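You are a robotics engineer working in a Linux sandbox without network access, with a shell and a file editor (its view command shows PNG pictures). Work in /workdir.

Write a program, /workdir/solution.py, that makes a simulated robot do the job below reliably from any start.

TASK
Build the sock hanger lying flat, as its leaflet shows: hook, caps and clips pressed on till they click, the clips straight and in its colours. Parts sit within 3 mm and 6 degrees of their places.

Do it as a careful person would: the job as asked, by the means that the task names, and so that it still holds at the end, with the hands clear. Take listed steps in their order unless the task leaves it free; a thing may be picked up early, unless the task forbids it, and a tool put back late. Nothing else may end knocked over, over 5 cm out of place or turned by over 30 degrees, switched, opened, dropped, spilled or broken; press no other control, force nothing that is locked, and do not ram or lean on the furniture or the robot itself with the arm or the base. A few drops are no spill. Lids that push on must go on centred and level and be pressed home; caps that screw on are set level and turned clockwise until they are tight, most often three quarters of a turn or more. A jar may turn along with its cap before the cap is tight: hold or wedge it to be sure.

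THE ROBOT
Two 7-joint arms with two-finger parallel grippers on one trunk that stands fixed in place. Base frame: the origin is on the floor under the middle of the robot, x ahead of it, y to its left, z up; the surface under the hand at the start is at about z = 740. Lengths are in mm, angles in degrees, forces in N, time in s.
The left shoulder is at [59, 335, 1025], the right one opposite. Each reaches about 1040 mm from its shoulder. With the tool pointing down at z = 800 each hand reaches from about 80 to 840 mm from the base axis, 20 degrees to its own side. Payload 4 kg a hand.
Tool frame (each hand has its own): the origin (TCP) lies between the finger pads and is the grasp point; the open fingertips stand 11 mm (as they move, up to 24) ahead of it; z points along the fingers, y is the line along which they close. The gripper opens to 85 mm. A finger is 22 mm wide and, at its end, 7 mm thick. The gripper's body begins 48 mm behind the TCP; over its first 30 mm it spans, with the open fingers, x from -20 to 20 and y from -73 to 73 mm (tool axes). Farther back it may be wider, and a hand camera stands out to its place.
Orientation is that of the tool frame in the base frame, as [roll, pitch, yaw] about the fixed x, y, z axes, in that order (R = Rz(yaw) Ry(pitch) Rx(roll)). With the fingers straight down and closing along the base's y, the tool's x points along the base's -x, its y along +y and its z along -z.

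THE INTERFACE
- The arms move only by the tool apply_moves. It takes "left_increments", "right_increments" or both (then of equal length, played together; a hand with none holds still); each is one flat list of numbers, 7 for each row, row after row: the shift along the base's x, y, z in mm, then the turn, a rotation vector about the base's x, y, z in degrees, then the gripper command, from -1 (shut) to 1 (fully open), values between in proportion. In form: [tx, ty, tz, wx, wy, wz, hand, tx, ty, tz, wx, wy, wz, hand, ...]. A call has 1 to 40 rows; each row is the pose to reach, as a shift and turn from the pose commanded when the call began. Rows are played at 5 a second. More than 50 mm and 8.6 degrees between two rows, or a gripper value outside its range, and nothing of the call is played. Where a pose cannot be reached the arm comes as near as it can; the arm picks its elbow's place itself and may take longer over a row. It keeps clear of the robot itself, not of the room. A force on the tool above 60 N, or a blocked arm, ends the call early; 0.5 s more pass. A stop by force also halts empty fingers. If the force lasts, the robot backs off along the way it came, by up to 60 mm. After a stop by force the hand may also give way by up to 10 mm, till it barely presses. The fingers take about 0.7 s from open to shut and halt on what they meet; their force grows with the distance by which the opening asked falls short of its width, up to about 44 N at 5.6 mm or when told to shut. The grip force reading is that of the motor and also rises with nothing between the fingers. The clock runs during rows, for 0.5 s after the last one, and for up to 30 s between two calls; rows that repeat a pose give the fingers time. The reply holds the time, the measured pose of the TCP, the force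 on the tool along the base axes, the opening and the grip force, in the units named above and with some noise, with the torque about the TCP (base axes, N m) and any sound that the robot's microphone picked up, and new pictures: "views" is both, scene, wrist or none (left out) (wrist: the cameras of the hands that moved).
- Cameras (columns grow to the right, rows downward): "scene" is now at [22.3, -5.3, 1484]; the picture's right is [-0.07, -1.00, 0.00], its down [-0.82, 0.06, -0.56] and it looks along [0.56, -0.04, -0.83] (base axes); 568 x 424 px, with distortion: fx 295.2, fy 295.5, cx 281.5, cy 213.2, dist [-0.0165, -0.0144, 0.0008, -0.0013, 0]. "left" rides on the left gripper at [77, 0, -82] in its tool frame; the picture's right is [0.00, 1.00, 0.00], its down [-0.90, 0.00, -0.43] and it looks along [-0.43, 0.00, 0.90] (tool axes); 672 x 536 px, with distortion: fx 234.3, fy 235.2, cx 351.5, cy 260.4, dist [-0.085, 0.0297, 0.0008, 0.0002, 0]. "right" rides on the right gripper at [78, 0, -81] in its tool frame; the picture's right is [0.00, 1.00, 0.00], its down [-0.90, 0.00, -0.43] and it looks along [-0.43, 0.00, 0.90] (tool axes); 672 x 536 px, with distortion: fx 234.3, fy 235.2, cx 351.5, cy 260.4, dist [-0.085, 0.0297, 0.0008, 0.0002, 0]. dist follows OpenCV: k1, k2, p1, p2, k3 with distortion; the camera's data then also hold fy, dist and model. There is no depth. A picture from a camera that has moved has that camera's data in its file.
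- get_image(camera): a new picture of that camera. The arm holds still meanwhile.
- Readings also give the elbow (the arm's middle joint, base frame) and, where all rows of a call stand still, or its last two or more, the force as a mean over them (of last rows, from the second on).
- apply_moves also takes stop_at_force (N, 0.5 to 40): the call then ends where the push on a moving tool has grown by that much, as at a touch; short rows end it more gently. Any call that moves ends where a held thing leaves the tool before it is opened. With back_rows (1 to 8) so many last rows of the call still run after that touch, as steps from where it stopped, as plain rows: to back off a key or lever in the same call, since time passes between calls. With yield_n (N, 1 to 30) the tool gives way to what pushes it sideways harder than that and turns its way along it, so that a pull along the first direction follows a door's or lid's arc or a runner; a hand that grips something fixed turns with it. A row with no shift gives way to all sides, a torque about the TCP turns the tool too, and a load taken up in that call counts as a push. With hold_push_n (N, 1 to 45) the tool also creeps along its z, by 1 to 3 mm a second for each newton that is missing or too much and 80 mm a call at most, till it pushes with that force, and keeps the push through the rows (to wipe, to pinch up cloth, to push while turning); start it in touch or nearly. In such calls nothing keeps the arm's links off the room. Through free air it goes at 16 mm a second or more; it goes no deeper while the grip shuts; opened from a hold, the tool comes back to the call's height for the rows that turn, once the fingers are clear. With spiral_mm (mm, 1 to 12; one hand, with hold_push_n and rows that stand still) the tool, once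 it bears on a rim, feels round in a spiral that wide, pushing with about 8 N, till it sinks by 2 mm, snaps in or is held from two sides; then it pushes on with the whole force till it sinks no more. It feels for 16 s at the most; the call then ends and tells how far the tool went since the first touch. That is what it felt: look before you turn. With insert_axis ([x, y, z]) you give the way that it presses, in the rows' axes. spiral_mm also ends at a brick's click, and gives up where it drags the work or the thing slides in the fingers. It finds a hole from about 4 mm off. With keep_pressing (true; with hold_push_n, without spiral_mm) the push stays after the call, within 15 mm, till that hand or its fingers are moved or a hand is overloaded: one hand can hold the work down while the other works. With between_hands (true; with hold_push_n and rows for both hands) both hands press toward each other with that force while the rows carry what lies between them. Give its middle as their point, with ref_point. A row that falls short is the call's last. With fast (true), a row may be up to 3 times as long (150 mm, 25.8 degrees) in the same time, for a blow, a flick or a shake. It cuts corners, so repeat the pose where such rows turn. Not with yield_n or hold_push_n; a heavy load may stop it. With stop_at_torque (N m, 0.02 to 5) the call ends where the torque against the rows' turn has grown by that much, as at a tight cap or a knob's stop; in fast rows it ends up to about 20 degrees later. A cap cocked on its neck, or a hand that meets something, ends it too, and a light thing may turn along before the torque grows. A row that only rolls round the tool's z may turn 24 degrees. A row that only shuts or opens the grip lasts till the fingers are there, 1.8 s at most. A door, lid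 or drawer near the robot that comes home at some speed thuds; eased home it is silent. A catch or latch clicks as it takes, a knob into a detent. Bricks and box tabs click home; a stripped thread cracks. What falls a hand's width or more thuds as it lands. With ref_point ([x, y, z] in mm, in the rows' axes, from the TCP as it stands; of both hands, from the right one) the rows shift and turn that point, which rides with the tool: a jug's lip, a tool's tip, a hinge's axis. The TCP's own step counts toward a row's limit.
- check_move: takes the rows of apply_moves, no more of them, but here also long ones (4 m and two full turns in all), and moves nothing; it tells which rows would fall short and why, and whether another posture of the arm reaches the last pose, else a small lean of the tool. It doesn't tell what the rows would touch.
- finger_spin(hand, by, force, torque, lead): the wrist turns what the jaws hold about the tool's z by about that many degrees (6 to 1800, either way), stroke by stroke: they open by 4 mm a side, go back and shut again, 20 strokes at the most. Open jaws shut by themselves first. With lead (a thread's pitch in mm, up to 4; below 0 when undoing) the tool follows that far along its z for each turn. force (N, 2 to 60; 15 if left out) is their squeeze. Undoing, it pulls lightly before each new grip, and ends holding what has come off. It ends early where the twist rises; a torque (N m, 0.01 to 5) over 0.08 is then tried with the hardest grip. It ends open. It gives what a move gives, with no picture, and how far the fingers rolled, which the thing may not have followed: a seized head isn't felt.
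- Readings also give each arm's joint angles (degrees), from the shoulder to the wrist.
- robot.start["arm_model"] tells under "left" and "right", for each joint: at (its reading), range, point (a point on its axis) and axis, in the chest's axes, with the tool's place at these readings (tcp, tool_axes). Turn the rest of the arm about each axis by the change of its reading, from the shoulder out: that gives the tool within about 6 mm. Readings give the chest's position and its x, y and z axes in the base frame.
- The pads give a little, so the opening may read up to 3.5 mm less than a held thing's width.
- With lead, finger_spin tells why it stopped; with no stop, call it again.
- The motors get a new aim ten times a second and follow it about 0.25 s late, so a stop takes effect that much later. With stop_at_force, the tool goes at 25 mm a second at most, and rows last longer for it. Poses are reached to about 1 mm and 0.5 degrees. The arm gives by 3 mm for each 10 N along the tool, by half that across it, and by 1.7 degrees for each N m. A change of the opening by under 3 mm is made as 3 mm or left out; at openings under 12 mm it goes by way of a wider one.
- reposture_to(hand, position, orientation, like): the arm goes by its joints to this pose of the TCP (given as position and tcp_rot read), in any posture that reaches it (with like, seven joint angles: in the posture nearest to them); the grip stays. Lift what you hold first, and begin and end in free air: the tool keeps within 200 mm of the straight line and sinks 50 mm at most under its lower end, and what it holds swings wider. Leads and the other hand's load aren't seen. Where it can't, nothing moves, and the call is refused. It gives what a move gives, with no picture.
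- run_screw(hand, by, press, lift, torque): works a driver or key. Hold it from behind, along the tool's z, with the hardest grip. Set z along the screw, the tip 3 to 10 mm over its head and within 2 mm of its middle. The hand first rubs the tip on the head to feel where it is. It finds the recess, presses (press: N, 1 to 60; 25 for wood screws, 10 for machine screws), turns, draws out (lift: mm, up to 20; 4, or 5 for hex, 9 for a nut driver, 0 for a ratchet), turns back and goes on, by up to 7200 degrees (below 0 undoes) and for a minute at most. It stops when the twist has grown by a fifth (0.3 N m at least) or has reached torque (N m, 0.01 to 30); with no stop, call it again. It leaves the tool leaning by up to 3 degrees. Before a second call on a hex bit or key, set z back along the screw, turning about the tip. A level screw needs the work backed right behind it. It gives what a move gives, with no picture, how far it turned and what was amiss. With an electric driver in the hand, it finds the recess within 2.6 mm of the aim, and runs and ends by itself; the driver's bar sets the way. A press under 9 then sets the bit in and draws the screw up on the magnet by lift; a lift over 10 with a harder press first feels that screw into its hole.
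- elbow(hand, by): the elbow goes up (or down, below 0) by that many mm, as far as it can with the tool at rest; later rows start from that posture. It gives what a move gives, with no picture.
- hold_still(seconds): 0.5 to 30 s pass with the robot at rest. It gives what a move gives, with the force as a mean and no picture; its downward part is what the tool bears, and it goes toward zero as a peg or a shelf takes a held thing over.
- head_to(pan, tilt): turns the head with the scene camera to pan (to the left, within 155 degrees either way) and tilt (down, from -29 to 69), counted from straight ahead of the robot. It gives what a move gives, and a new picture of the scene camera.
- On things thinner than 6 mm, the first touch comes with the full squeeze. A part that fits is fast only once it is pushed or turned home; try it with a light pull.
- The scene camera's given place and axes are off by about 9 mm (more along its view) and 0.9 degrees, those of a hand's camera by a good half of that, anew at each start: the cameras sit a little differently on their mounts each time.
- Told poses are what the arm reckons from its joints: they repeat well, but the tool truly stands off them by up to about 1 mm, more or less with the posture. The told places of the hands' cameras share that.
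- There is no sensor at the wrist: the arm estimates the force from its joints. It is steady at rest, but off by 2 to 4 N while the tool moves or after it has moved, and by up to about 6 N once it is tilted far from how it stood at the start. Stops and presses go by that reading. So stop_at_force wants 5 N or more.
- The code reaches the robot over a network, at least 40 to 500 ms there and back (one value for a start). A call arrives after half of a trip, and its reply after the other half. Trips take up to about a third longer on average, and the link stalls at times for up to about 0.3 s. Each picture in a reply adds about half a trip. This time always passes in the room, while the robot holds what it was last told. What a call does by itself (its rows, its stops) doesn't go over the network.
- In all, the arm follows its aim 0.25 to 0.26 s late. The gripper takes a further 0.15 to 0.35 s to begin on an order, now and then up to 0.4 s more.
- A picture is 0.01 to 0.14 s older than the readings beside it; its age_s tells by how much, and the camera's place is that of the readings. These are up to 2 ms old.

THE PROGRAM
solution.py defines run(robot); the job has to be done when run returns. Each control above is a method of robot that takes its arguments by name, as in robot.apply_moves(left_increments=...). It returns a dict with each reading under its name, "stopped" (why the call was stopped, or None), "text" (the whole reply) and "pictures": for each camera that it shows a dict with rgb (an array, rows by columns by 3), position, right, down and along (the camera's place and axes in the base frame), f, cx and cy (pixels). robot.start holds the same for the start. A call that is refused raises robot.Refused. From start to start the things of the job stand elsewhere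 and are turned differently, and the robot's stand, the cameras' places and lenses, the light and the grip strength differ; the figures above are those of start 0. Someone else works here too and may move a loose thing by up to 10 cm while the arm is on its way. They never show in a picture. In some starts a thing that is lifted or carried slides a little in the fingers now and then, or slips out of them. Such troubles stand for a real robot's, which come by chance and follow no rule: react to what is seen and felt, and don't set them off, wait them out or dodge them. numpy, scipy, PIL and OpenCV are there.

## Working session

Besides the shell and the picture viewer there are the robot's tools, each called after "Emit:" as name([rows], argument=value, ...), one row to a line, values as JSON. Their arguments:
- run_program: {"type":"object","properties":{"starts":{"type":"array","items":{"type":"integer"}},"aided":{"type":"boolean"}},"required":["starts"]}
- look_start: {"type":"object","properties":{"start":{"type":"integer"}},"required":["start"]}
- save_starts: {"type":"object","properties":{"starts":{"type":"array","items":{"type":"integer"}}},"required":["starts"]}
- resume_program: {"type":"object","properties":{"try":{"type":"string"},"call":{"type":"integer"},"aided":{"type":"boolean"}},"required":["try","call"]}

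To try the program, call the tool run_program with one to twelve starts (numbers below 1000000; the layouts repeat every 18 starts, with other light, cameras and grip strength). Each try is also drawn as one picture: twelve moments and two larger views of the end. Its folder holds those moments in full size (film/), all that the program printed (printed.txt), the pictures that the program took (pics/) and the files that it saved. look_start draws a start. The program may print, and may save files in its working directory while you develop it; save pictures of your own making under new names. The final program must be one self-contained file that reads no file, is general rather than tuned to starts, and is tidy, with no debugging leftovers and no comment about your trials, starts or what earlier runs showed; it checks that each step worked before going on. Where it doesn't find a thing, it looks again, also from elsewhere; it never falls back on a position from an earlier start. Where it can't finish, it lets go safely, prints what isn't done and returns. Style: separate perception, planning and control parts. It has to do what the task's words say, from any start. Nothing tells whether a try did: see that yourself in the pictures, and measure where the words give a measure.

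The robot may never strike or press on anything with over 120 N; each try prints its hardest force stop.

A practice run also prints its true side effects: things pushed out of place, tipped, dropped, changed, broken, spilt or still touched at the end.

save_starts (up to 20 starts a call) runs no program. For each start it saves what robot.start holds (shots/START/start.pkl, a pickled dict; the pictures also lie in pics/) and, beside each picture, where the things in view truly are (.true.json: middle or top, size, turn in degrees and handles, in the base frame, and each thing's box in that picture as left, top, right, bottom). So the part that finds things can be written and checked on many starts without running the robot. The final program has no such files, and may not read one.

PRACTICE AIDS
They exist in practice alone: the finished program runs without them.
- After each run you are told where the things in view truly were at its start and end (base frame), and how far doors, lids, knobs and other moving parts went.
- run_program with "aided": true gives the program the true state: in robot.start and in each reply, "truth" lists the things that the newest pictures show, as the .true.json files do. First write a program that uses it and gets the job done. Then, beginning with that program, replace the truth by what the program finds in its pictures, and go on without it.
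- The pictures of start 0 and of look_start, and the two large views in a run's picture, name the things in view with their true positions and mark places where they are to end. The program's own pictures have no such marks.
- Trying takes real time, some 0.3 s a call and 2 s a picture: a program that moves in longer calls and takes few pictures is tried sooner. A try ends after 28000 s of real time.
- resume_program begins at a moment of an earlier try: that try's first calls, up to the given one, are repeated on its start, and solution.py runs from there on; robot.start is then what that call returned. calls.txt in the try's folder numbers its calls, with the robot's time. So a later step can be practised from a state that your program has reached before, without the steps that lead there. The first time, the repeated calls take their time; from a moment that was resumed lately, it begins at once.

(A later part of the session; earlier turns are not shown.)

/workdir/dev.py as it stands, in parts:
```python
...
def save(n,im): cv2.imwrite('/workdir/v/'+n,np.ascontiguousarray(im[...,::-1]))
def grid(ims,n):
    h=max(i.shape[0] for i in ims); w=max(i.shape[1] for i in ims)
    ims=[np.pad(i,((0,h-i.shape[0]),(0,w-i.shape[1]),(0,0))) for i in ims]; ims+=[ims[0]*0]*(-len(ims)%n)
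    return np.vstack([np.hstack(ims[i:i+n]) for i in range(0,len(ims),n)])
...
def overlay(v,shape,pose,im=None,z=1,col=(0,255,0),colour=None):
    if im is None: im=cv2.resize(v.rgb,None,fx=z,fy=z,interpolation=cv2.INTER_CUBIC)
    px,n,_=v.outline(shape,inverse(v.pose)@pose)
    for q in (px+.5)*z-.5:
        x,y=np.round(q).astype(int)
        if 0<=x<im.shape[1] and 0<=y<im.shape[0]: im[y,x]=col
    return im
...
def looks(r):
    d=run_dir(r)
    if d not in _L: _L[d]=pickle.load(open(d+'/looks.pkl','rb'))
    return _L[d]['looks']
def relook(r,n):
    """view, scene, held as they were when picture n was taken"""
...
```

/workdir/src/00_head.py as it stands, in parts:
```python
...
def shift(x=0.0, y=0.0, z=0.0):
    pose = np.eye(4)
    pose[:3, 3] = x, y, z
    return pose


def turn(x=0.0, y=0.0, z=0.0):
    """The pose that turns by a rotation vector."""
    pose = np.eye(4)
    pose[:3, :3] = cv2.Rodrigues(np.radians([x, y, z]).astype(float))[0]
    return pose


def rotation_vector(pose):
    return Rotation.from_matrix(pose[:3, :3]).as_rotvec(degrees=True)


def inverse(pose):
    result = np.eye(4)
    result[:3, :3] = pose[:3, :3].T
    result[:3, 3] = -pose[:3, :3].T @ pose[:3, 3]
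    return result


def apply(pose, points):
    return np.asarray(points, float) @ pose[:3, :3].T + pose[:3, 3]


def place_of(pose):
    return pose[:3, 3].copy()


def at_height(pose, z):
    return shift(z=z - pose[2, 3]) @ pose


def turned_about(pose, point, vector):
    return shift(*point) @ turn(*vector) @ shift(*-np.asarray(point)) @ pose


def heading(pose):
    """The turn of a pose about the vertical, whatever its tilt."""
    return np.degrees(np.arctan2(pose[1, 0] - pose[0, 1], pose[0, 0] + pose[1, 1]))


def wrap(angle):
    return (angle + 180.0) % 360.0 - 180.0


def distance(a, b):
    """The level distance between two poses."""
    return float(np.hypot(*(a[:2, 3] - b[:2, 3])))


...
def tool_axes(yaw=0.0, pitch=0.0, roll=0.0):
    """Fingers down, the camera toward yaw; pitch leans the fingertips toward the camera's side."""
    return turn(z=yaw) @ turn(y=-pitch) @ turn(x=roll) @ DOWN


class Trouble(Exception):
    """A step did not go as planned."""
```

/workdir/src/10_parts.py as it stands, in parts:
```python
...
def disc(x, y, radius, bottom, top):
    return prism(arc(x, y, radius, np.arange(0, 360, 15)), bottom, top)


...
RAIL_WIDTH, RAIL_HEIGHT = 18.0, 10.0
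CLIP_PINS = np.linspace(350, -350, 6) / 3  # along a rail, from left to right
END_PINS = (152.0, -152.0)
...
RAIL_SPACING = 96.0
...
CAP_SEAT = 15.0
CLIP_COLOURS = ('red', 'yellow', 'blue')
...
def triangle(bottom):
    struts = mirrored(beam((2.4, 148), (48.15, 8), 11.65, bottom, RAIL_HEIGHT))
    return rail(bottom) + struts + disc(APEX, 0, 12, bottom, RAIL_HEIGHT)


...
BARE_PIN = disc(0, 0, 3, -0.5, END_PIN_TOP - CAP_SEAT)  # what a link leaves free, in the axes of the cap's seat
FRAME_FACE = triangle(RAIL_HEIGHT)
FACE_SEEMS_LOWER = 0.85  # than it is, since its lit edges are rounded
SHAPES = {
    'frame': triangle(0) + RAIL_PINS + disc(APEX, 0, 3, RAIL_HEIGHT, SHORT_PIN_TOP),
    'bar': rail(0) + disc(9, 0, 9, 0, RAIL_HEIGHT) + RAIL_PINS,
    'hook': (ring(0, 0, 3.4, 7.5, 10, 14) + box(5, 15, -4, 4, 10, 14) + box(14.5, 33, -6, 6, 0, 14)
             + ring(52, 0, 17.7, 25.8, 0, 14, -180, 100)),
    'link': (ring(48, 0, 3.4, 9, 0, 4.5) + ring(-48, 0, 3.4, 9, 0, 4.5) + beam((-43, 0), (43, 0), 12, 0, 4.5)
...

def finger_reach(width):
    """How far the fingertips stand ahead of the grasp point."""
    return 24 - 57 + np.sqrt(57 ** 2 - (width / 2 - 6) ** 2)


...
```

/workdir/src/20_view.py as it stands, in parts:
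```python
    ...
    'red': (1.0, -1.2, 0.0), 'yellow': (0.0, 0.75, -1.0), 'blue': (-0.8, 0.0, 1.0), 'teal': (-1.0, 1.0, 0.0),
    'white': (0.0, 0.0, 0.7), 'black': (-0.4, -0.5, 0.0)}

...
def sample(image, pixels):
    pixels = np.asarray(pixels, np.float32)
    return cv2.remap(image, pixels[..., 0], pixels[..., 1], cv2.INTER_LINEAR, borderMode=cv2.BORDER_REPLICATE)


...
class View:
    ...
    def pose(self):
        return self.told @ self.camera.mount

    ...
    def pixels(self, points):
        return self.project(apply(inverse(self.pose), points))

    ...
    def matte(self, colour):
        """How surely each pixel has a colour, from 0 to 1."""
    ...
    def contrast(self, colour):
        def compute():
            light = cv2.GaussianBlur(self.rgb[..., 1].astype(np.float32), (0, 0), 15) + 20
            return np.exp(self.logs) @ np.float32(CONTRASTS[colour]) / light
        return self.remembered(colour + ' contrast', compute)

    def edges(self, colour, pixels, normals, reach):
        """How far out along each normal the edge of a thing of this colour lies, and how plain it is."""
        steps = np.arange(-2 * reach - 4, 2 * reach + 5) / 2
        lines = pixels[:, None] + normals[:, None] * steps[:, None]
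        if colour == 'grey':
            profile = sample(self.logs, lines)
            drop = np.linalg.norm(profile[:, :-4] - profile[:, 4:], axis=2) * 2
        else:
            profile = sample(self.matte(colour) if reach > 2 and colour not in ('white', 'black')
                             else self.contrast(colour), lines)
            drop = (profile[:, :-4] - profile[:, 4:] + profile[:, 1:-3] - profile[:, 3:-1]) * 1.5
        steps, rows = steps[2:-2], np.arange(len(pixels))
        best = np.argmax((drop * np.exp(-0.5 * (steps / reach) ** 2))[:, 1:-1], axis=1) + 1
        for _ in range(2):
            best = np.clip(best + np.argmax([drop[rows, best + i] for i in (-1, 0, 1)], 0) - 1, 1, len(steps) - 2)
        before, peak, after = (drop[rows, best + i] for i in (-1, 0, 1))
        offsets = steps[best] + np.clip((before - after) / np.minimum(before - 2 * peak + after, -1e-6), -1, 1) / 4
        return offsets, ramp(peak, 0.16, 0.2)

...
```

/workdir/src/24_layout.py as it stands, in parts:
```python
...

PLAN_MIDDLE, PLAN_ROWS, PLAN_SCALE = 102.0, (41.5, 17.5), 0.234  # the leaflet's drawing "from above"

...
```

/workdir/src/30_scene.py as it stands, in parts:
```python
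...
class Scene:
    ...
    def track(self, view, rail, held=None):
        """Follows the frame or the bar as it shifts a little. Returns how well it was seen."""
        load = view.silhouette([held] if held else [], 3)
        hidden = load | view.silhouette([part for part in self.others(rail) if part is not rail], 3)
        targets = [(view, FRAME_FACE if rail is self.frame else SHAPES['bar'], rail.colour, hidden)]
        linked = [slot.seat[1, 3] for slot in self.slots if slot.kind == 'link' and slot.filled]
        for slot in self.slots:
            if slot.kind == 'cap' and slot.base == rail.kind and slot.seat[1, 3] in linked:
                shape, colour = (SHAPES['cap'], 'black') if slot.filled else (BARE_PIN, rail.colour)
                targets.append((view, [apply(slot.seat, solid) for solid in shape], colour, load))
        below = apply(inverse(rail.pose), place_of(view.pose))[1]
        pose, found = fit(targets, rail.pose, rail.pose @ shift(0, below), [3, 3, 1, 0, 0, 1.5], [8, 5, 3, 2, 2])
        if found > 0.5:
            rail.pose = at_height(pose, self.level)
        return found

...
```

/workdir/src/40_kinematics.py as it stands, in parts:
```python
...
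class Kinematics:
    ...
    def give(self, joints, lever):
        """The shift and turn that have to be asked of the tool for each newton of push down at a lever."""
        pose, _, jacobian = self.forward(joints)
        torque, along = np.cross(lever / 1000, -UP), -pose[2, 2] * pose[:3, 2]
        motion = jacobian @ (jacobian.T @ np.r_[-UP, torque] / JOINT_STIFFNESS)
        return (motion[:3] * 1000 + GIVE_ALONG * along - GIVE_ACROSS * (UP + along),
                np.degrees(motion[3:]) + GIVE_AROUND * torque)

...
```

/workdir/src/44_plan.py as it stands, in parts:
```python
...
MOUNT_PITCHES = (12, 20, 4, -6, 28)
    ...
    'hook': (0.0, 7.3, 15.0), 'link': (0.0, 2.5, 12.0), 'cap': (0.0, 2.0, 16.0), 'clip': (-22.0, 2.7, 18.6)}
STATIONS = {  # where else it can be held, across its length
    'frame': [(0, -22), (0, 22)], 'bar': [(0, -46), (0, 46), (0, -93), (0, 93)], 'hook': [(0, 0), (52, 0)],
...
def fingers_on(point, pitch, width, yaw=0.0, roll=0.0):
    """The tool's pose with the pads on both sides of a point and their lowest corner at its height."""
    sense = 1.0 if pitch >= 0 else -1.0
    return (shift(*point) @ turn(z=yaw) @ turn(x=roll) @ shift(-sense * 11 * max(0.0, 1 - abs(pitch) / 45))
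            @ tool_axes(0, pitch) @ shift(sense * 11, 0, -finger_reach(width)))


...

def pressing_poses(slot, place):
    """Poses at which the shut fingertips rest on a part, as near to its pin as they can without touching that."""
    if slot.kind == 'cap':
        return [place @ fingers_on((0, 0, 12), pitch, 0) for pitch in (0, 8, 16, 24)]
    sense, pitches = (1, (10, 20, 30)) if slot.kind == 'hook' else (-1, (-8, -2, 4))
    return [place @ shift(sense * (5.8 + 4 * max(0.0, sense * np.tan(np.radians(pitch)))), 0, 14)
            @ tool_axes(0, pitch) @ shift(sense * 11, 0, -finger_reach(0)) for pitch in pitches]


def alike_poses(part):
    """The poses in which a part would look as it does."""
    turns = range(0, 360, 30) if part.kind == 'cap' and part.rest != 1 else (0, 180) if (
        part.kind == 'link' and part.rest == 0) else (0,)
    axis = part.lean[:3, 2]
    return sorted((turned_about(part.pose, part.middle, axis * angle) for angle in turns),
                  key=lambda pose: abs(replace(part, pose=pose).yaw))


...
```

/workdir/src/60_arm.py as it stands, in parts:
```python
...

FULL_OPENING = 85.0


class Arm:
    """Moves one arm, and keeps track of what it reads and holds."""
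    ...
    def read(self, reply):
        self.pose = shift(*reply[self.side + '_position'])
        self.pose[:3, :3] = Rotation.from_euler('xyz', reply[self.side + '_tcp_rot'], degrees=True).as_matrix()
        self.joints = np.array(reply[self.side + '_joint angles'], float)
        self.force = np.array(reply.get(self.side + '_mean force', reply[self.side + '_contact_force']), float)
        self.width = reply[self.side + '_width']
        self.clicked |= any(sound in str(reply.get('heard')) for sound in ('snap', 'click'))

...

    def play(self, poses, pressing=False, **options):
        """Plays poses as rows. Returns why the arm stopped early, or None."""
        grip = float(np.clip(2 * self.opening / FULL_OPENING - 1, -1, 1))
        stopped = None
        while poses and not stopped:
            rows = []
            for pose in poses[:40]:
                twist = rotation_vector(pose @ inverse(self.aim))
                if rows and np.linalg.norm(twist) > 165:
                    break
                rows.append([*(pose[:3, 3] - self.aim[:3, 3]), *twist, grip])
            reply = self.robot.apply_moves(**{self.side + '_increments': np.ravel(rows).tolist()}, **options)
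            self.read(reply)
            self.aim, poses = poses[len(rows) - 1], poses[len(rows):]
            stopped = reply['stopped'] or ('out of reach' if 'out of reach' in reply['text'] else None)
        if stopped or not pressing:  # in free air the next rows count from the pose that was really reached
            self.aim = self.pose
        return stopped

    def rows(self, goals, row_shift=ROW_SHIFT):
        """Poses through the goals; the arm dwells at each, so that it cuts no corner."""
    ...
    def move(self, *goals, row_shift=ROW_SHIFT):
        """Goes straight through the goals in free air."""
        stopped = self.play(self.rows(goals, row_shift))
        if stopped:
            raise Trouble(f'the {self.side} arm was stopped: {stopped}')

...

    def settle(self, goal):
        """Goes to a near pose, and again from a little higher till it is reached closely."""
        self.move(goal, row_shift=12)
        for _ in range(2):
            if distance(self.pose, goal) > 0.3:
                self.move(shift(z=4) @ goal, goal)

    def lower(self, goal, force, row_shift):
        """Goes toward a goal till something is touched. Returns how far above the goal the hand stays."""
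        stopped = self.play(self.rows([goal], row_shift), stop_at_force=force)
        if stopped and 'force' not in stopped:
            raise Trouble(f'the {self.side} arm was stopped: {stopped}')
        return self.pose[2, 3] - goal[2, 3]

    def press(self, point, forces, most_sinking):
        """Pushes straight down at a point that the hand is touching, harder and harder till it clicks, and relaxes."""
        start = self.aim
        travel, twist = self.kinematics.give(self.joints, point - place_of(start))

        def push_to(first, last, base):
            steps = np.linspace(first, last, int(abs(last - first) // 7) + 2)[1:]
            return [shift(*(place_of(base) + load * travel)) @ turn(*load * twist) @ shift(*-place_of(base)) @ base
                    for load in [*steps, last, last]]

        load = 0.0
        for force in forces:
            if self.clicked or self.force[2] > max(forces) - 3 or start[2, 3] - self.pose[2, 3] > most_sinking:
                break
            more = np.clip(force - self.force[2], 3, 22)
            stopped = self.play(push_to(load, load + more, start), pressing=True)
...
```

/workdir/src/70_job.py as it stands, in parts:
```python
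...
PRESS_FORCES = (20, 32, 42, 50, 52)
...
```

View /workdir/v/ov.png

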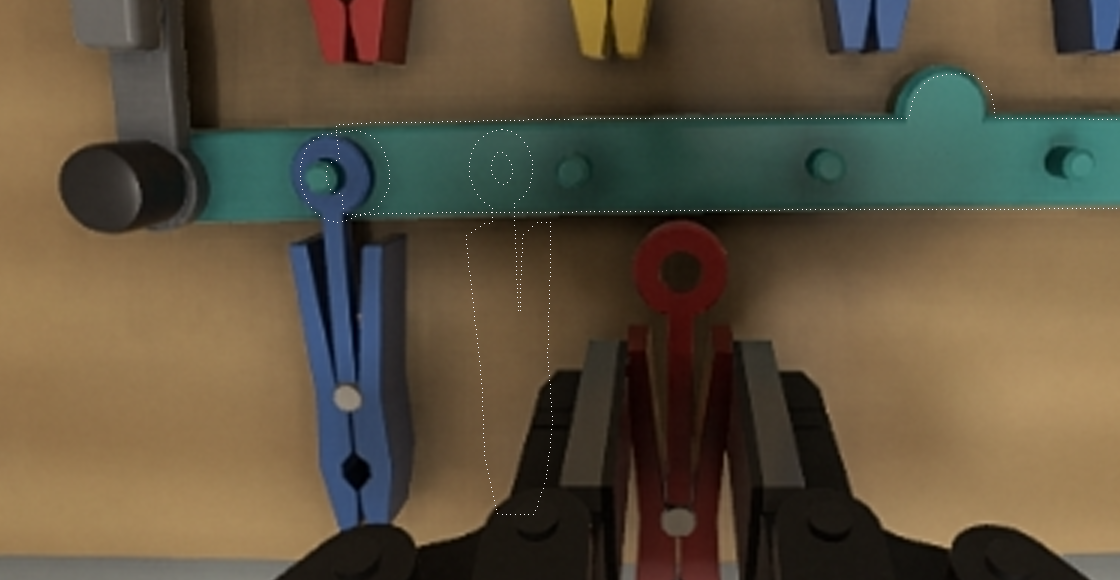

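```bash
cd /workdir && python3 - <<'EOF'
s=open('src/00_head.py').read()
a=s.index('def inverse(pose):'); b=s.index('def apply(')
s=s[:a]+'def inverse(pose):\n    return np.linalg.inv(pose)\n\n\n'+s[b:]
open('src/00_head.py','w').write(s)
EOF
cat > t_tmp.py <<'EOF'
from dev import *
ims=[]
for n in (168,209):
    v,sc,held=relook('015',n)
    print(sc.bar.pose[:3,3],heading(sc.bar.pose))
    for _ in range(2): print(sc.track(v,sc.bar,held),sc.bar.pose[:3,3],heading(sc.bar.pose))
    im=cv2.resize(v.rgb,None,fx=4,fy=4,interpolation=cv2.INTER_CUBIC)
    overlay(v,SHAPES['bar'],sc.bar.pose,im,4,(255,255,255))
    im[~cv2.resize(v.clear,None,fx=4,fy=4,interpolation=cv2.INTER_NEAREST).astype(bool)]//=2
    ims.append(im[1000:1400,100:1400] if n==168 else im[1000:1400,1388:])
save('ov.png',grid(ims,1))
EOF
python3 t_tmp.py
```

```text
[574.96  85.64 749.59] -0.37315491628073033
0.6176043712404633 [572.18  86.33 749.59] -0.3654266312068415
0.6368971007211027 [571.98  86.33 749.59] -0.36349416827255326
[572.18  86.33 749.59] -0.3654266312068726
0.5574492168841222 [573.64  84.19 749.59] -0.14525387931722858
0.5652676107039151 [573.56  84.17 749.59] -0.14656206222801796
```

View /workdir/v/ov.png

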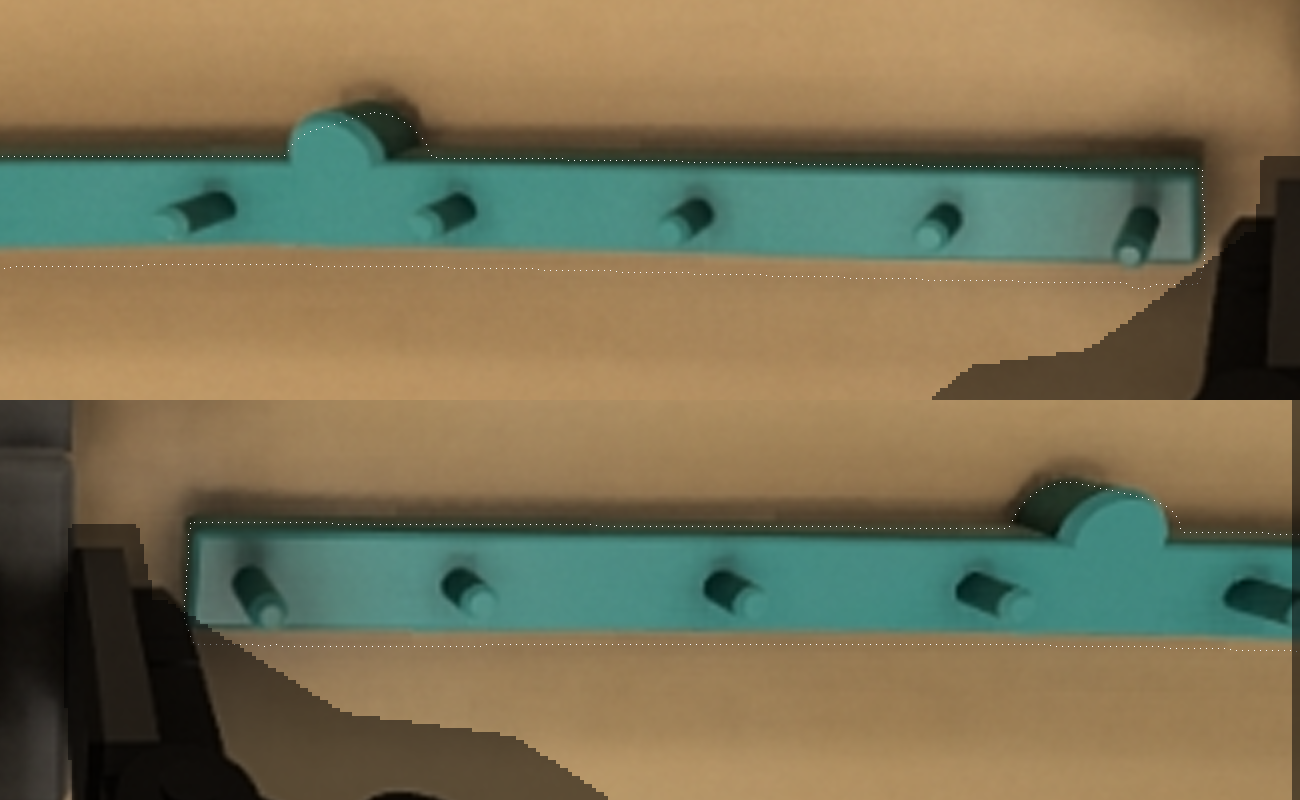

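```bash
cd /workdir && python3 - <<'EOF'
s=open('src/10_parts.py').read()
s=s.replace("FRAME_FACE = triangle(RAIL_HEIGHT)\n","FRAME_FACE = triangle(RAIL_HEIGHT)\nBAR_FACE = rail(RAIL_HEIGHT) + disc(9, 0, 9, RAIL_HEIGHT, RAIL_HEIGHT)\n")
open('src/10_parts.py','w').write(s)
s=open('src/20_view.py').read()
s=s.replace("""    'white': (0.0, 0.0, 0.7), 'black': (-0.4, -0.5, 0.0)}""","""    'white': (0.0, 0.0, 0.7), 'black': (-0.4, -0.5, 0.0), 'lit teal': (-1.0, 1.0, 0.0)}
HUES = CLIP_COLOURS + ('teal', 'wood')  # these show in the shade too""")
s=s.replace("""            profile = sample(self.matte(colour) if reach > 2 and colour not in ('white', 'black')
                             else self.contrast(colour), lines)""","""            profile = sample(self.matte(colour) if reach > 2 and colour in HUES else self.contrast(colour), lines)""")
open('src/20_view.py','w').write(s)
s=open('src/30_scene.py').read()
s=s.replace("""targets = [(view, FRAME_FACE if rail is self.frame else SHAPES['bar'], rail.colour, hidden)]""","""targets = [(view, *((FRAME_FACE, 'white') if rail is self.frame else (BAR_FACE, 'lit teal')), hidden)]""")
open('src/30_scene.py','w').write(s)
EOF
cat > t_tmp.py <<'EOF'
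from dev import *
def tp(v,k):
    t=[t for t in v.truth if k in t['name']][0]; return shift(*t['centre'][:2],0)@turn(z=t['yaw']+90)@shift(-25.5 if k=='frame' else -4.5)
for L in looks('015'):
    n=L['n']
    if n<140 or n in (331,333,335): continue
    v,sc,held=relook('015',n)
    if np.hypot(*(v.pose[:2,3]-[620,85]))>230: continue
    s=f"{n} {L['side'][0]} {held.kind if held else '-':5s} h{v.pose[2,3]-749:.0f} "
    for rail in (sc.frame,sc.bar):
        T=at_height(tp(v,rail.kind),sc.level); rail.pose=T@shift(2,-2)
    for rail in (sc.frame,sc.bar):
        T=at_height(tp(v,rail.kind),sc.level); f=sc.track(v,rail,held); d=rail.pose[:2,3]-T[:2,3]
        s+=f"| {rail.kind} {f:.2f} {d[0]:5.1f} {d[1]:5.1f} {heading(rail.pose):5.1f} "
    print(s)
EOF
python3 t_tmp.py
```

```text
Traceback (most recent call last):
  File "/workdir/t_tmp.py", line 11, in <module>
    T=at_height(tp(v,rail.kind),sc.level); rail.pose=T@shift(2,-2)
                     ^^^^^^^^^
AttributeError: 'NoneType' object has no attribute 'kind'
```

```bash
cd /workdir && sed -i 's/if n<140 or/if n<145 or/' t_tmp.py && python3 t_tmp.py
```

```text
168 r link  h161 | frame 0.96  -0.0   0.2   0.2 | bar 0.96  -0.3  -0.5  -0.4 
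182 r -     h163 | frame 0.98  -0.2  -0.1   0.3 | bar 0.97   0.1  -1.3  -0.5 
209 l link  h152 | frame 0.99  -0.2  -0.3   0.2 | bar 0.96  -0.6  -0.1  -0.4 
222 l -     h156 | frame 0.97  -0.4   0.3   0.0 | bar 0.97  -0.6   0.3   0.2 
233 l cap   h158 | frame 0.95  -0.5  -0.6   0.0 | bar 0.92  -0.1   0.9   0.1 
245 l -     h156 | frame 0.94  -0.9  -0.4  -0.0 | bar 0.98   0.5  -2.1   0.5 
256 l cap   h165 | frame 0.97  -0.5   1.2  -0.1 | bar 0.94   0.5  -1.0   0.5 
266 l -     h165 | frame 0.95  -0.5   1.6  -0.3 | bar 0.00   2.0  -2.0   0.0 
277 r cap   h174 | frame 0.94  -0.1   0.9  -0.3 | bar 0.97  -0.5   1.7  -0.3 
289 r -     h172 | frame 0.95   0.5   0.4  -0.9 | bar 0.94  -0.3   1.4  -0.9 
304 r cap   h180 | frame 0.93   0.1  -0.6  -1.0 | bar 0.97  -0.4  -2.4  -0.9 
316 r -     h181 | frame 0.95   0.0  -0.7  -0.6 | bar 0.97  -1.2  -3.0  -0.4 
344 r clip  h151 | frame 0.92   0.2   0.6  -0.5 | bar 0.96  -0.3  -1.4  -0.5 
356 r -     h168 | frame 0.93  -0.6   0.4  -0.3 | bar 0.89  -1.8   1.4  -0.5 
360 r -     h190 | frame 0.92  -0.7   1.3  -0.2 | bar 0.93  -1.1   3.5  -0.6 
372 r clip  h152 | frame 0.86  -0.5   0.0  -0.3 | bar 0.82  -1.3  -0.4  -0.7 
382 r -     h170 | frame 0.95  -0.3  -0.7  -0.5 | bar 0.93  -0.0  -0.3  -0.5 
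393 r clip  h151 | frame 0.93  -0.1  -0.4  -0.5 | bar 0.84   0.8  -1.6  -0.4 
403 r -     h165 | frame 0.93  -0.5   0.2  -0.4 | bar 0.88  -1.8   0.8  -0.4 
422 r clip  h152 | frame 0.89  -0.4   0.2  -0.4 | bar 0.75  -1.6   0.0  -0.3 
432 r -     h169 | frame 0.93   0.3   0.0  -0.6 | bar 0.95   0.2   0.4  -0.5 
444 r clip  h151 | frame 0.90   0.4  -0.4  -0.6 | bar 0.88  -0.3   0.3  -0.5 
456 r -     h293 | frame 0.96  -0.7   0.1  -0.5 | bar 0.95   0.1   0.4  -0.5 
458 r -     h226 | frame 0.94  -0.4  -0.2  -0.5 | bar 0.95   0.5   0.6  -0.6 
460 r -     h195 | frame 0.93  -0.5  -0.6  -0.5 | bar 0.93  -0.1   0.0  -0.6 
469 r clip  h170 | frame 0.91  -0.5   1.0  -0.5 | bar 0.97   0.3  -0.6  -0.6 
485 r clip  h153 | frame 0.89  -0.6  -0.2  -0.5 | bar 0.90  -0.4   0.2  -0.5 
497 r -     h292 | frame 0.96   0.4  -0.6  -0.6 | bar 0.95   0.4   0.4  -0.2 
499 r -     h227 | frame 0.94   0.6  -0.8  -0.6 | bar 0.95   0.5   1.0  -0.4 
501 r -     h195 | frame 0.94   0.5  -1.2  -0.6 | bar 0.93   0.3   0.8  -0.3 
524 l clip  h143 | frame 0.92   0.0  -0.3  -0.5 | bar 0.95  -0.4   1.0  -0.2 
535 l -     h160 | frame 0.92  -0.5   0.1  -0.0 | bar 0.92  -0.2  -2.1  -0.0 
546 l clip  h143 | frame 0.91  -0.5  -0.1  -0.1 | bar 0.94  -0.9  -2.1   0.0 
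562 l -     h156 | frame 0.92  -0.2   0.3   0.0 | bar 0.93  -0.7   0.6  -0.0 
564 l -     h182 | frame 0.91   0.1  -0.6  -0.1 | bar 0.93  -0.5  -2.4  -0.1 
572 l clip  h142 | frame 0.88  -0.8  -1.8  -0.2 | bar 0.96  -0.0  -0.9  -0.0 
586 l -     h160 | frame 0.90   0.2  -0.1   1.1 | bar 0.95  -0.9  -1.1   1.3 
597 l -     h284 | frame 0.96   0.0   0.7   1.3 | bar 0.94  -0.3   0.3   1.3 
609 l clip  h143 | frame 0.87   0.1   0.2   1.2 | bar 0.95  -0.8   0.0   1.3 
```

```bash
cd /workdir && ./lg 015 566 590; cat > t_tmp2.py <<'EOF'
from dev import *
def tp(v,k):
    t=[t for t in v.truth if k in t['name']][0]; return shift(*t['centre'][:2],0)@turn(z=t['yaw']+90)@shift(-25.5 if k=='frame' else -4.5)
ims=[]
for n in (304,277,572):
    v,sc,held=relook('015',n)
    for rail in (sc.frame,sc.bar): rail.pose=at_height(tp(v,rail.kind),sc.level)
    for dy in (-3,3,0):
        sc.bar.pose=at_height(tp(v,'bar'),sc.level)@shift(0,dy); f=sc.track(v,sc.bar,held); print(n,dy,f,sc.bar.pose[:3,3])
    im=cv2.resize(v.rgb,None,fx=4,fy=4,interpolation=cv2.INTER_CUBIC)
    overlay(v,BAR_FACE,sc.bar.pose,im,4,(255,255,255))
    for y in END_PINS: overlay(v,BARE_PIN,sc.bar.pose@shift(0,y,CAP_SEAT),im,4,(255,0,255))
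    for y in CLIP_PINS: overlay(v,disc(0,y,3,10,18),sc.bar.pose,im,4,(255,0,255))
    c=(v.pixels(apply(sc.bar.pose,[0,75 if n!=277 else -75,10]))*4).astype(int)
    ims.append(cv2.getRectSubPix(im,(1400,340),(float(c[0]),float(c[1]))))
save('ov.png',grid(ims,1))
EOF
python3 t_tmp2.py
```

```text
> mount <the bar's left cap>
 > bring_onto_pin <the bar's left cap>
 #300 517s r 3 [732.9 -339.2 880.4 y30.0 p28.3 r0.2] F [ 1.2 -1.1 0.7] w16.0
 #301 519s r reposture_to [733.2 -339.5 880.1 y30.0 p28.3 r0.4] F [ 2.9 0.4 -2.3] w16.0
 #302 523s r 19 [565.6 268.2 814.7 y-0.9 p28.5 r0.3] F [1. 0.7 1.6] w16.0
 #303 picture 304_right
 held black cap r0 [571.7 268.1 785.5 h-0.9 t0.2] s0.77 moved [-0.02 0.03 -0.84] [0. 0. 0.]
 track bar 0.97 [570.7 84.1 h-0.9] moved [1.1 -7.3 0.0 h-0.0]
 #304 525s r 3 [567.7 236.4 815.5 y-0.8 p28.1 r-0.0] F [ 1.5 1.7 -1. ] w16.0
 > thread [567.1 236.1 804.8 y-0.9 p28.3 r0.3] [567.1 236.1 793.8 y-0.9 p28.3 r0.3] 3
 #305 526s r 2 [567.1 236.4 804.7 y-0.9 p28.5 r0.4] F [ 0.3 3. -0.3] w16.0
 #306 527s r 5 [566.6 235.9 804.5 y-1.1 p28.3 r0.2] F [ 0.4 3. -1.1] w16.0
 #307 529s r 5 [567.6 236.1 805.0 y-1.1 p28.3 r0.2] F [ 0. 1.7 -0.2] w16.0
 #308 531s r 9 [567.4 236.5 794.1 y-0.6 p28.3 r0.3] F [2.5 2. 2.1] w16.0 s8
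 < thread True (0.0s)
 #309 532s r 3 [567.4 236.7 794.0 y-0.6 p28.4 r0.3] F [2.2 1.5 3.9] w16.0 s8
 > press [570.38 236.58 779.29] (20, 32, 42, 50, 52) 4
 #310 534s r 5 [563.8 234.8 792.5 y-1.0 p28.0 r0.4] F [10.4 5.8 30.8] w16.0 HEARD snap
 #311 536s r 5 [566.9 236.3 792.8 y-0.7 p28.2 r0.5] F [-0.2 0.5 3.6] w16.0
 > let_go
 #312 537s r 1 [566.6 236.0 792.6 y-0.7 p28.1 r0.5] F [ 0.1 0.8 -0.4] w24.4
 #313 539s r 5 [567.1 236.3 815.9 y-0.7 p28.2 r0.5] F [ 1.3 0.4 -1.9] w24.4
 > fill <the bar's left cap> black cap r0 [573.4 236.5 764.6 h-0.6] s0.98
 > check_seat <the bar's left cap> black cap r0 [573.4 236.5 764.6 h-0.6] s0.98
 #314 540s r 1 [567.1 236.3 815.9 y-0.7 p28.2 r0.5] F [ 1.3 0.4 -1.9] w85.2
304 -3 0.9694752468546436 [571.06  84.63 749.59]
304 3 0.9680465241507964 [571.11  85.   749.59]
304 0 0.9679788354104703 [571.08  84.73 749.59]
277 -3 0.9700470257172494 [572.03  88.74 749.59]
277 3 0.9705943807408415 [572.01  88.83 749.59]
277 0 0.9703037352544691 [572.03  88.77 749.59]
572 -3 0.9578180754875272 [564.48  86.06 749.59]
572 3 0.95789471968498 [564.48  86.07 749.59]
572 0 0.9584556084513104 [564.48  86.06 749.59]
```

View /workdir/v/ov.png

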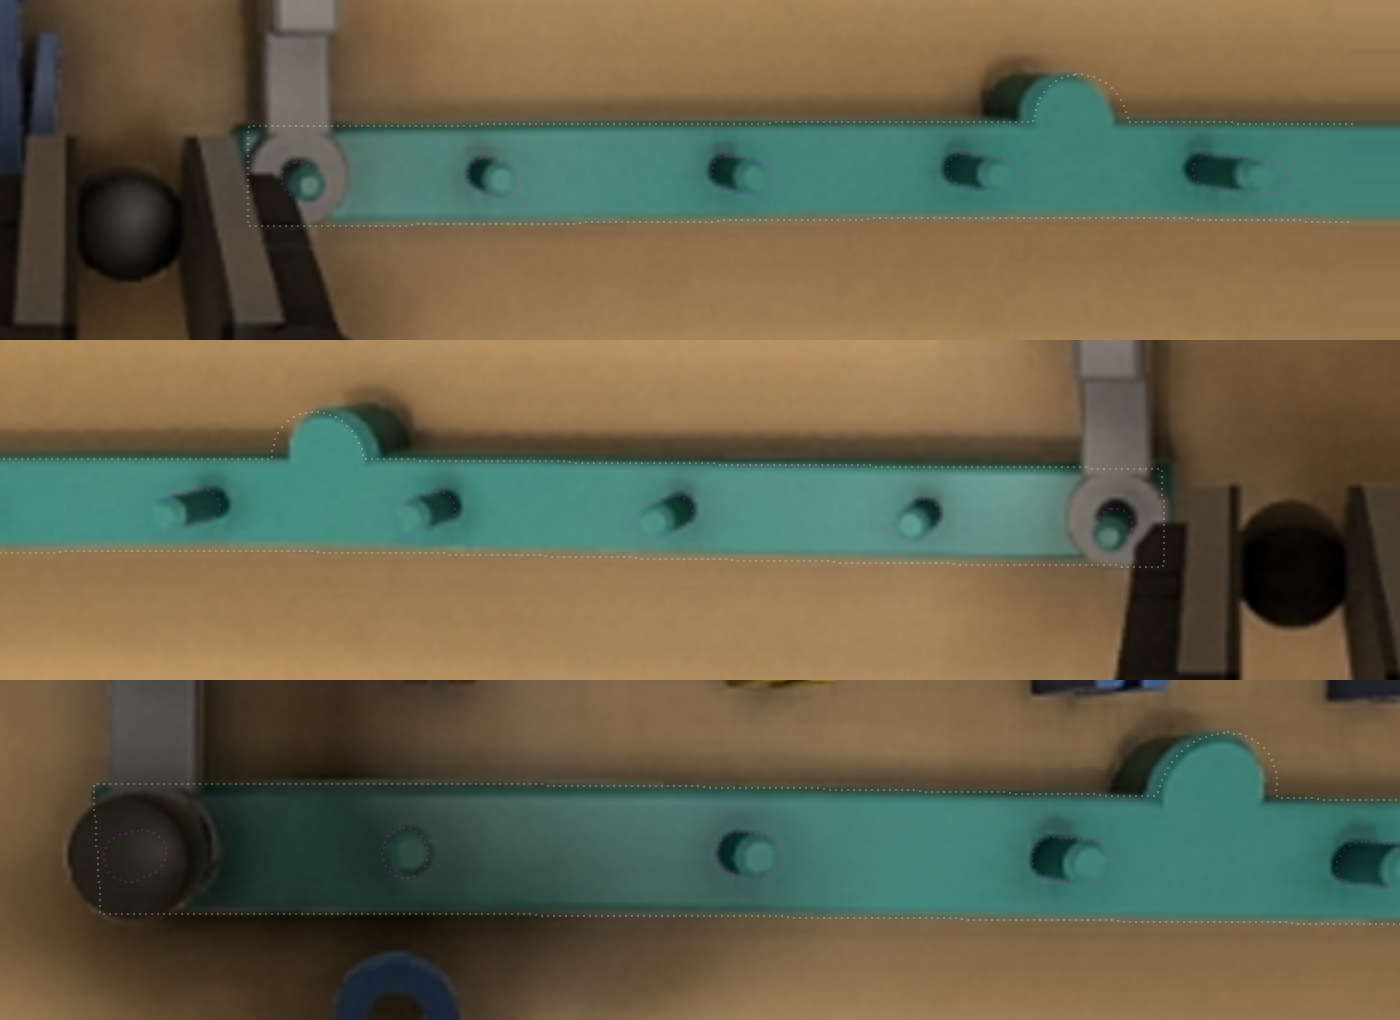

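```bash
cd /workdir && cat > t_tmp.py <<'EOF'
from dev import *
L=looks('015')
seen={}
for l in L:
    for t in l['truth'] or []: seen.setdefault(t['name'].split()[-1],t)
for k,t in seen.items(): print(k,t)
from collections import defaultdict
acc=defaultdict(set)
for l in L:
    T=l['truth']
    if l['n']<230: continue
    for base in ('frame','bar'):
        F=[t for t in T if base in t['name']][0]; P=shift(*F['centre'])@turn(z=F['yaw']+90)
        for t in T:
            k=t['name'].split()[-1]
            q=apply(inverse(P),t['centre'])
            if k in('cap','clip','hook','link') and abs(q[1])<160 and (-75<q[0]<70 if base=='frame' else -45<q[0]<5) and (k=='cap' or abs(wrap(t['yaw']+90))<5):
                acc[base,k,round(q[1]/23)].add(tuple(q.round(2)))
for k in sorted(acc): a=np.array(list(acc[k])); print(k,len(a),a.mean(0),a.std(0))
EOF
python3 t_tmp.py
```

```text
frame {'name': 'white hanger frame', 'centre': [700.0, 85.0, 760.0], 'size': [320.0, 69.0, 23.0], 'yaw': -89.0, 'tilt': 0, 'foot_top_z': [749.0, 772.0]}
bar {'name': 'teal hanger bar', 'centre': [514.0, 83.0, 760.0], 'size': [320.0, 27.0, 23.0], 'yaw': -89.0, 'tilt': 0, 'foot_top_z': [749.0, 772.0]}
link {'name': 'grey hanger link', 'centre': [765.0, 479.0, 755.0], 'size': [18.0, 114.0, 13.0], 'yaw': 98.0, 'tilt': 0, 'foot_top_z': [749.0, 762.0]}
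hook {'name': 'teal hanger hook', 'centre': [778.0, -137.0, 756.0], 'size': [52.0, 85.0, 14.0], 'yaw': -43.0, 'tilt': 0, 'foot_top_z': [749.0, 763.0]}
cap {'name': 'black press cap', 'centre': [873.0, 442.0, 746.0], 'size': [16.0, 16.0, 12.0], 'yaw': 81.0, 'tilt': 0, 'foot_top_z': [740.0, 752.0]}
clip {'name': 'red hanger clip', 'centre': [611.0, 128.0, 756.0], 'size': [18.0, 82.0, 14.0], 'yaw': -17.0, 'tilt': 0, 'foot_top_z': [749.0, 763.0]}
('bar', 'cap', -7) 5 [  -4.4  -150.01   10.  ] [0.97 0.04 0.  ]
('bar', 'cap', 7) 5 [ -4.8  150.01  10.  ] [1.23 0.07 0.  ]
('bar', 'clip', 5) 1 [-38.99 115.7   -4.  ] [0. 0. 0.]
('frame', 'cap', -7) 5 [ -25.2 -150.    10. ] [1.23 0.27 0.  ]
('frame', 'cap', -6) 4 [ -25.7  -149.23   10.  ] [0.94 0.23 0.  ]
('frame', 'cap', 7) 7 [-25.46 150.46  10.  ] [0.98 0.48 0.  ]
('frame', 'clip', -5) 6 [ -59.5  -114.67   -4.  ] [1.25 0.48 0.  ]
('frame', 'clip', -3) 4 [-59.   -68.76  -4.  ] [0.64 0.44 0.  ]
('frame', 'clip', -1) 5 [-59.4 -22.8  -4. ] [0.55 0.4  0.  ]
('frame', 'clip', 1) 4 [-59.5   23.25  -4.  ] [0.36 0.43 0.  ]
('frame', 'clip', 3) 1 [-59.  70.  -3.] [0. 0. 0.]
('frame', 'clip', 5) 3 [-63.67 115.25   3.  ] [6.6  0.54 9.9 ]
('frame', 'hook', 0) 6 [57.84 -1.83 -4.  ] [0.38 0.69 0.  ]
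('frame', 'link', -7) 3 [ -73.46 -150.44    5.  ] [0.66 0.42 0.  ]
('frame', 'link', -6) 5 [ -73.08 -147.47    5.  ] [0.99 1.11 0.  ]
```

```bash
cd /workdir && sed -i 's|^CLIP_PINS = .*|CLIP_PINS = np.linspace(115, -115, 6)  # along a rail, from left to right|; s|^END_PINS = .*|END_PINS = (150.0, -150.0)|' src/10_parts.py && sed -i 's/(41.5, 17.5), 0.234 /(41.5, 17.5), 0.2374 /' src/24_layout.py && cat > t_track.py <<'EOF'
from dev import *
def tp(v,k):
    t=[t for t in v.truth if k in t['name']][0]; return shift(*t['centre'][:2],0)@turn(z=t['yaw']+90)@shift(-25.5 if k=='frame' else -4.5)
r=sys.argv[1]; E=[]
for L in looks(r):
    n=L['n']
    if not L['scene'] or L['scene']['bar'] is None: continue
    v,sc,held=relook(r,n)
    if np.hypot(*(v.pose[:2,3]-sc.frame.pose[:2,3]+[50,0]))>230: continue
    s=f"{n} {L['side'][0]} {held.kind if held else '-':5s} h{v.pose[2,3]-749:.0f} "
    for rail in (sc.frame,sc.bar):
        T=at_height(tp(v,rail.kind),sc.level); rail.pose=T@shift(2,-2)
    e=[]
    for rail in (sc.frame,sc.bar):
        T=at_height(tp(v,rail.kind),sc.level); f=sc.track(v,rail,held); d=rail.pose[:2,3]-T[:2,3]
        s+=f"| {rail.kind} {f:.2f} {d[0]:5.1f} {d[1]:5.1f} {heading(rail.pose):5.1f} "; e+=[f,*d]
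    E.append(e)
    if len(sys.argv)>2: print(s)
print(np.mean(E,0),np.std(E,0))
EOF
python3 t_track.py 015 v
```

```text
168 r link  h161 | frame 0.96  -0.0   0.2   0.2 | bar 0.96  -0.3  -0.5  -0.4 
182 r -     h163 | frame 0.98  -0.2  -0.1   0.3 | bar 0.97   0.1  -1.3  -0.5 
209 l link  h152 | frame 0.99  -0.2  -0.3   0.2 | bar 0.96  -0.6  -0.1  -0.4 
222 l -     h156 | frame 0.97  -0.4   0.3   0.0 | bar 0.97  -0.6   0.3   0.2 
233 l cap   h158 | frame 0.95  -0.5  -0.5   0.1 | bar 0.92  -0.1   0.9   0.1 
245 l -     h156 | frame 0.93  -0.9   0.2   0.0 | bar 0.99   0.5  -2.0   0.5 
256 l cap   h165 | frame 0.98  -0.5   1.2  -0.1 | bar 0.94   0.5  -1.0   0.5 
266 l -     h165 | frame 0.95  -0.5   1.2  -0.3 | bar 0.00   2.0  -2.0   0.0 
277 r cap   h174 | frame 0.96  -0.1   0.7  -0.3 | bar 0.98  -0.1  -0.2  -0.3 
289 r -     h172 | frame 0.96   0.4   0.1  -0.9 | bar 0.95   0.2  -0.3  -0.9 
304 r cap   h180 | frame 0.95  -0.0  -0.2  -1.0 | bar 0.98  -0.2  -0.4  -0.9 
316 r -     h181 | frame 0.96  -0.2  -0.1  -0.5 | bar 0.97  -0.9  -1.1  -0.4 
331 r -     h292 | frame 0.95   0.4   0.2  -0.4 | bar 0.94   0.6  -0.6  -0.4 
344 r clip  h151 | frame 0.91   0.1   0.4  -0.5 | bar 0.96  -0.3  -1.3  -0.5 
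356 r -     h168 | frame 0.93  -0.6   0.1  -0.3 | bar 0.89  -0.2   0.0  -0.5 
360 r -     h190 | frame 0.96  -0.8   1.0  -0.2 | bar 0.95  -0.8   1.4  -0.6 
372 r clip  h152 | frame 0.86  -0.5   0.0  -0.3 | bar 0.82   0.0  -0.4  -0.6 
382 r -     h170 | frame 0.94  -0.3  -0.7  -0.5 | bar 0.93   0.7   0.2  -0.5 
393 r clip  h151 | frame 0.92  -0.2  -0.6  -0.5 | bar 0.84   1.1   0.0  -0.4 
403 r -     h165 | frame 0.93  -0.5   0.0  -0.4 | bar 0.89  -0.2   0.0  -0.4 
422 r clip  h152 | frame 0.89  -0.4   0.2  -0.4 | bar 0.76  -0.0   0.3  -0.4 
432 r -     h169 | frame 0.93   0.4   0.1  -0.6 | bar 0.95   0.2   0.4  -0.5 
444 r clip  h151 | frame 0.90   0.4  -0.1  -0.6 | bar 0.90   0.3  -0.4  -0.5 
456 r -     h293 | frame 0.93  -0.8   0.2  -0.5 | bar 0.95   0.7   0.3  -0.5 
458 r -     h226 | frame 0.92  -0.4   0.3  -0.5 | bar 0.95   1.0   0.1  -0.6 
460 r -     h195 | frame 0.91  -0.5  -0.2  -0.5 | bar 0.92   0.7  -0.1  -0.6 
469 r clip  h170 | frame 0.94  -0.5   0.9  -0.5 | bar 0.98   0.4  -0.8  -0.6 
485 r clip  h153 | frame 0.89  -0.7   0.1  -0.5 | bar 0.91   0.2  -0.4  -0.5 
497 r -     h292 | frame 0.94   0.3  -0.5  -0.6 | bar 0.96   0.9   0.5  -0.3 
499 r -     h227 | frame 0.94   0.6  -0.2  -0.6 | bar 0.95   1.2   0.8  -0.4 
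501 r -     h195 | frame 0.93   0.4  -0.7  -0.6 | bar 0.92   0.9   0.6  -0.3 
524 l clip  h143 | frame 0.92  -0.0  -0.1  -0.5 | bar 0.95  -0.4   1.0  -0.2 
535 l -     h160 | frame 0.93  -0.5   0.5  -0.0 | bar 0.92  -0.2  -0.1  -0.0 
546 l clip  h143 | frame 0.89  -0.5   0.0  -0.1 | bar 0.96  -0.8  -1.4  -0.0 
562 l -     h156 | frame 0.93  -0.2   0.5   0.0 | bar 0.94   0.1   0.6   0.0 
564 l -     h182 | frame 0.93  -0.0  -0.3  -0.1 | bar 0.93  -0.1  -0.0  -0.1 
572 l clip  h142 | frame 0.85  -0.7   0.1  -0.2 | bar 0.95   0.1   0.6  -0.1 
586 l -     h160 | frame 0.91   0.1   0.6   1.2 | bar 0.94  -0.6   0.3   1.3 
597 l -     h284 | frame 0.94  -0.1   0.7   1.3 | bar 0.96   0.3   0.3   1.3 
609 l clip  h143 | frame 0.87  -0.0   1.3   1.2 | bar 0.96  -0.7   0.6   1.3 
[ 0.93 -0.22  0.16  0.91  0.13 -0.13] [0.03 0.38 0.49 0.15 0.63 0.77]
```

```bash
cd /workdir && python3 - <<'EOF'
def sub(path, old, new, count=1):
    s=open(path).read(); assert old in s, (path, old[:60]); open(path,'w').write(s.replace(old,new,count))
def between(path, first, last, new):
    s=open(path).read(); a=s.index(first); b=s.index(last,a) if last else len(s); open(path,'w').write(s[:a]+new+s[b:])

sub('src/00_head.py','def heading(pose):','''def halfway(first, second):
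    middle = (place_of(first) + place_of(second)) / 2
    return turned_about(shift(*middle - place_of(first)) @ first, middle, rotation_vector(second @ inverse(first)) / 2)


def heading(pose):''')

A='src/60_arm.py'
sub(A,"FULL_OPENING = 85.0\n","FULL_OPENING = 85.0\nPRESS_FORCES, TOUCH_FORCE, LET_UP_FORCE = (32, 45), 8, 2\n")
sub(A,"def play(self, poses, pressing=False, **options):","def play(self, poses, **options):")
sub(A,"""        if stopped or not pressing:  # in free air the next rows count from the pose that was really reached
            self.aim = self.pose
""","""        # The next rows count from here, which makes up for the arm's steady lag but not for its scatter.
        self.aim = self.pose if stopped or 'hold_push_n' in options else halfway(self.aim, self.pose)
""")
sub(A,"        self.force = np.array(reply.get(self.side + '_mean force', reply[self.side + '_contact_force']), float)\n","")
between(A,"    def settle(self, goal):",None,'''    def settle(self, goal):
        """Goes to a near pose, and once more from a little higher if it wasn't reached closely."""
        self.move(goal, row_shift=12)
        if distance(self.pose, goal) > 0.6:
            self.move(shift(z=4) @ goal, goal)

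    def lower(self, goal, row_shift):
        """Goes toward a goal till something is touched. Returns how far above the goal the hand stays."""
        stopped = self.play(self.rows([goal], row_shift), stop_at_force=TOUCH_FORCE)
        if stopped and 'force' not in stopped:
            raise Trouble(f'the {self.side} arm was stopped: {stopped}')
        return self.pose[2, 3] - goal[2, 3]

    def press(self, point):
        """Pushes straight down at a point that the hand is touching, harder till it clicks, and lets up.

        The arm bends aside under the load, so it is led against that bend: else it would drag the work along.
        """
        travel, twist = self.kinematics.give(self.joints, point - place_of(self.pose))
        axis, load = travel / np.linalg.norm(travel), TOUCH_FORCE / 2
        for force in (*PRESS_FORCES, LET_UP_FORCE):
            if self.clicked and force > load:
                continue
            turns = np.outer(np.minimum(np.arange(1, 9) / 4, 1), twist * (force - load) / -axis[2])
            poses = [turned_about(self.aim, place_of(self.aim), vector) for vector in turns]
            if self.play(poses, hold_push_n=force, insert_axis=axis.tolist()):
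                return
            load = force
''')

P='src/44_plan.py'
sub(P,"STATIONS = {","SQUARING_HOLDS = {'hook': (52.0, 4.0, 51.6), 'link': (0.0, 2.5, 12.0), 'clip': (-52.0, 4.0, 15.5)}\nSTATIONS = {")
between(P,"def pressing_poses(slot, place):","def alike_poses",'''def pressing_holds(kind):
    """Tool poses in a part's axes at which the shut fingertips rest on it, as near to its pin as they may.

    Each comes with the point that bears.
    """
    if kind == 'cap':
        return [(fingers_on((0, 0, 12), pitch, 0), (0, 0, 12)) for pitch in (0, 8, 16, 24)]
    sense, pitches = (1, (10, 20, 30)) if kind == 'hook' else (-1, (-8, -2, 4))
    holds = [shift(sense * (5.8 + 4 * max(0.0, sense * np.tan(np.radians(pitch)))), 0, 14)
             @ tool_axes(0, pitch) @ shift(sense * 11, 0, -finger_reach(0)) for pitch in pitches]
    return [(hold, apply(hold, [-11 * np.sign(pitch), 0, finger_reach(0)])) for hold, pitch in zip(holds, pitches)]


def squaring_holds(kind, askew):
    """Tool poses in the axes of a part's place, with their openings, at which shutting turns the part straight."""
    along, height, width = SQUARING_HOLDS[kind]
    opening = width + 7 + 2 * (abs(along) + 11 + (kind == 'link') * RAIL_SPACING / 2) * np.sin(np.radians(abs(askew)))
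    return [(fingers_on((along, 0, height), pitch, width), min(opening, FULL_OPENING)) for pitch in MOUNT_PITCHES]


''')
sub(A,"FULL_OPENING = 85.0\n","")
sub('src/10_parts.py',"def finger_reach(width):","FULL_OPENING = 85.0\n\n\ndef finger_reach(width):")
sub('src/10_parts.py',"30.0\n\n\nFULL_OPENING","30.0\nFULL_OPENING")
EOF
sed -n 165,180p src/10_parts.py
```

```text
        [Slot('link', 'grey', 'frame', shift(-RAIL_SPACING / 2, y, RAIL_HEIGHT), f'the {side} link')
         for side, y in ends],
        [Slot('cap', 'black', base, shift(0, y, CAP_SEAT), f"the {base}'s {side} cap")
         for base in ('frame', 'bar') for side, y in ends],
        *([Slot('clip', colour, base, shift(0, y), f"the {base}'s clip {number}")
           for number, (colour, y) in enumerate(zip(colours, CLIP_PINS), 1)]
          for base, colours in (('frame', frame_colours), ('bar', bar_colours)))]


BOARD_DEPTH, BOARD_WIDTH, BOARD_THICKNESS = 340.0, 880.0, 9.0
BOARD = [box(x, x + 34, y, y + 40, 0, 0)[0] for x in np.arange(-170, 170, 34) for y in np.arange(-440, 440, 40)]
TABLE_HEIGHT, TABLE_WIDTH = 740.0, 1240.0
LEAFLET_WIDTH, LEAFLET_HEIGHT, LEAFLET_LEAN = 420.0, 297.0, 30.0
FULL_OPENING = 85.0
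```

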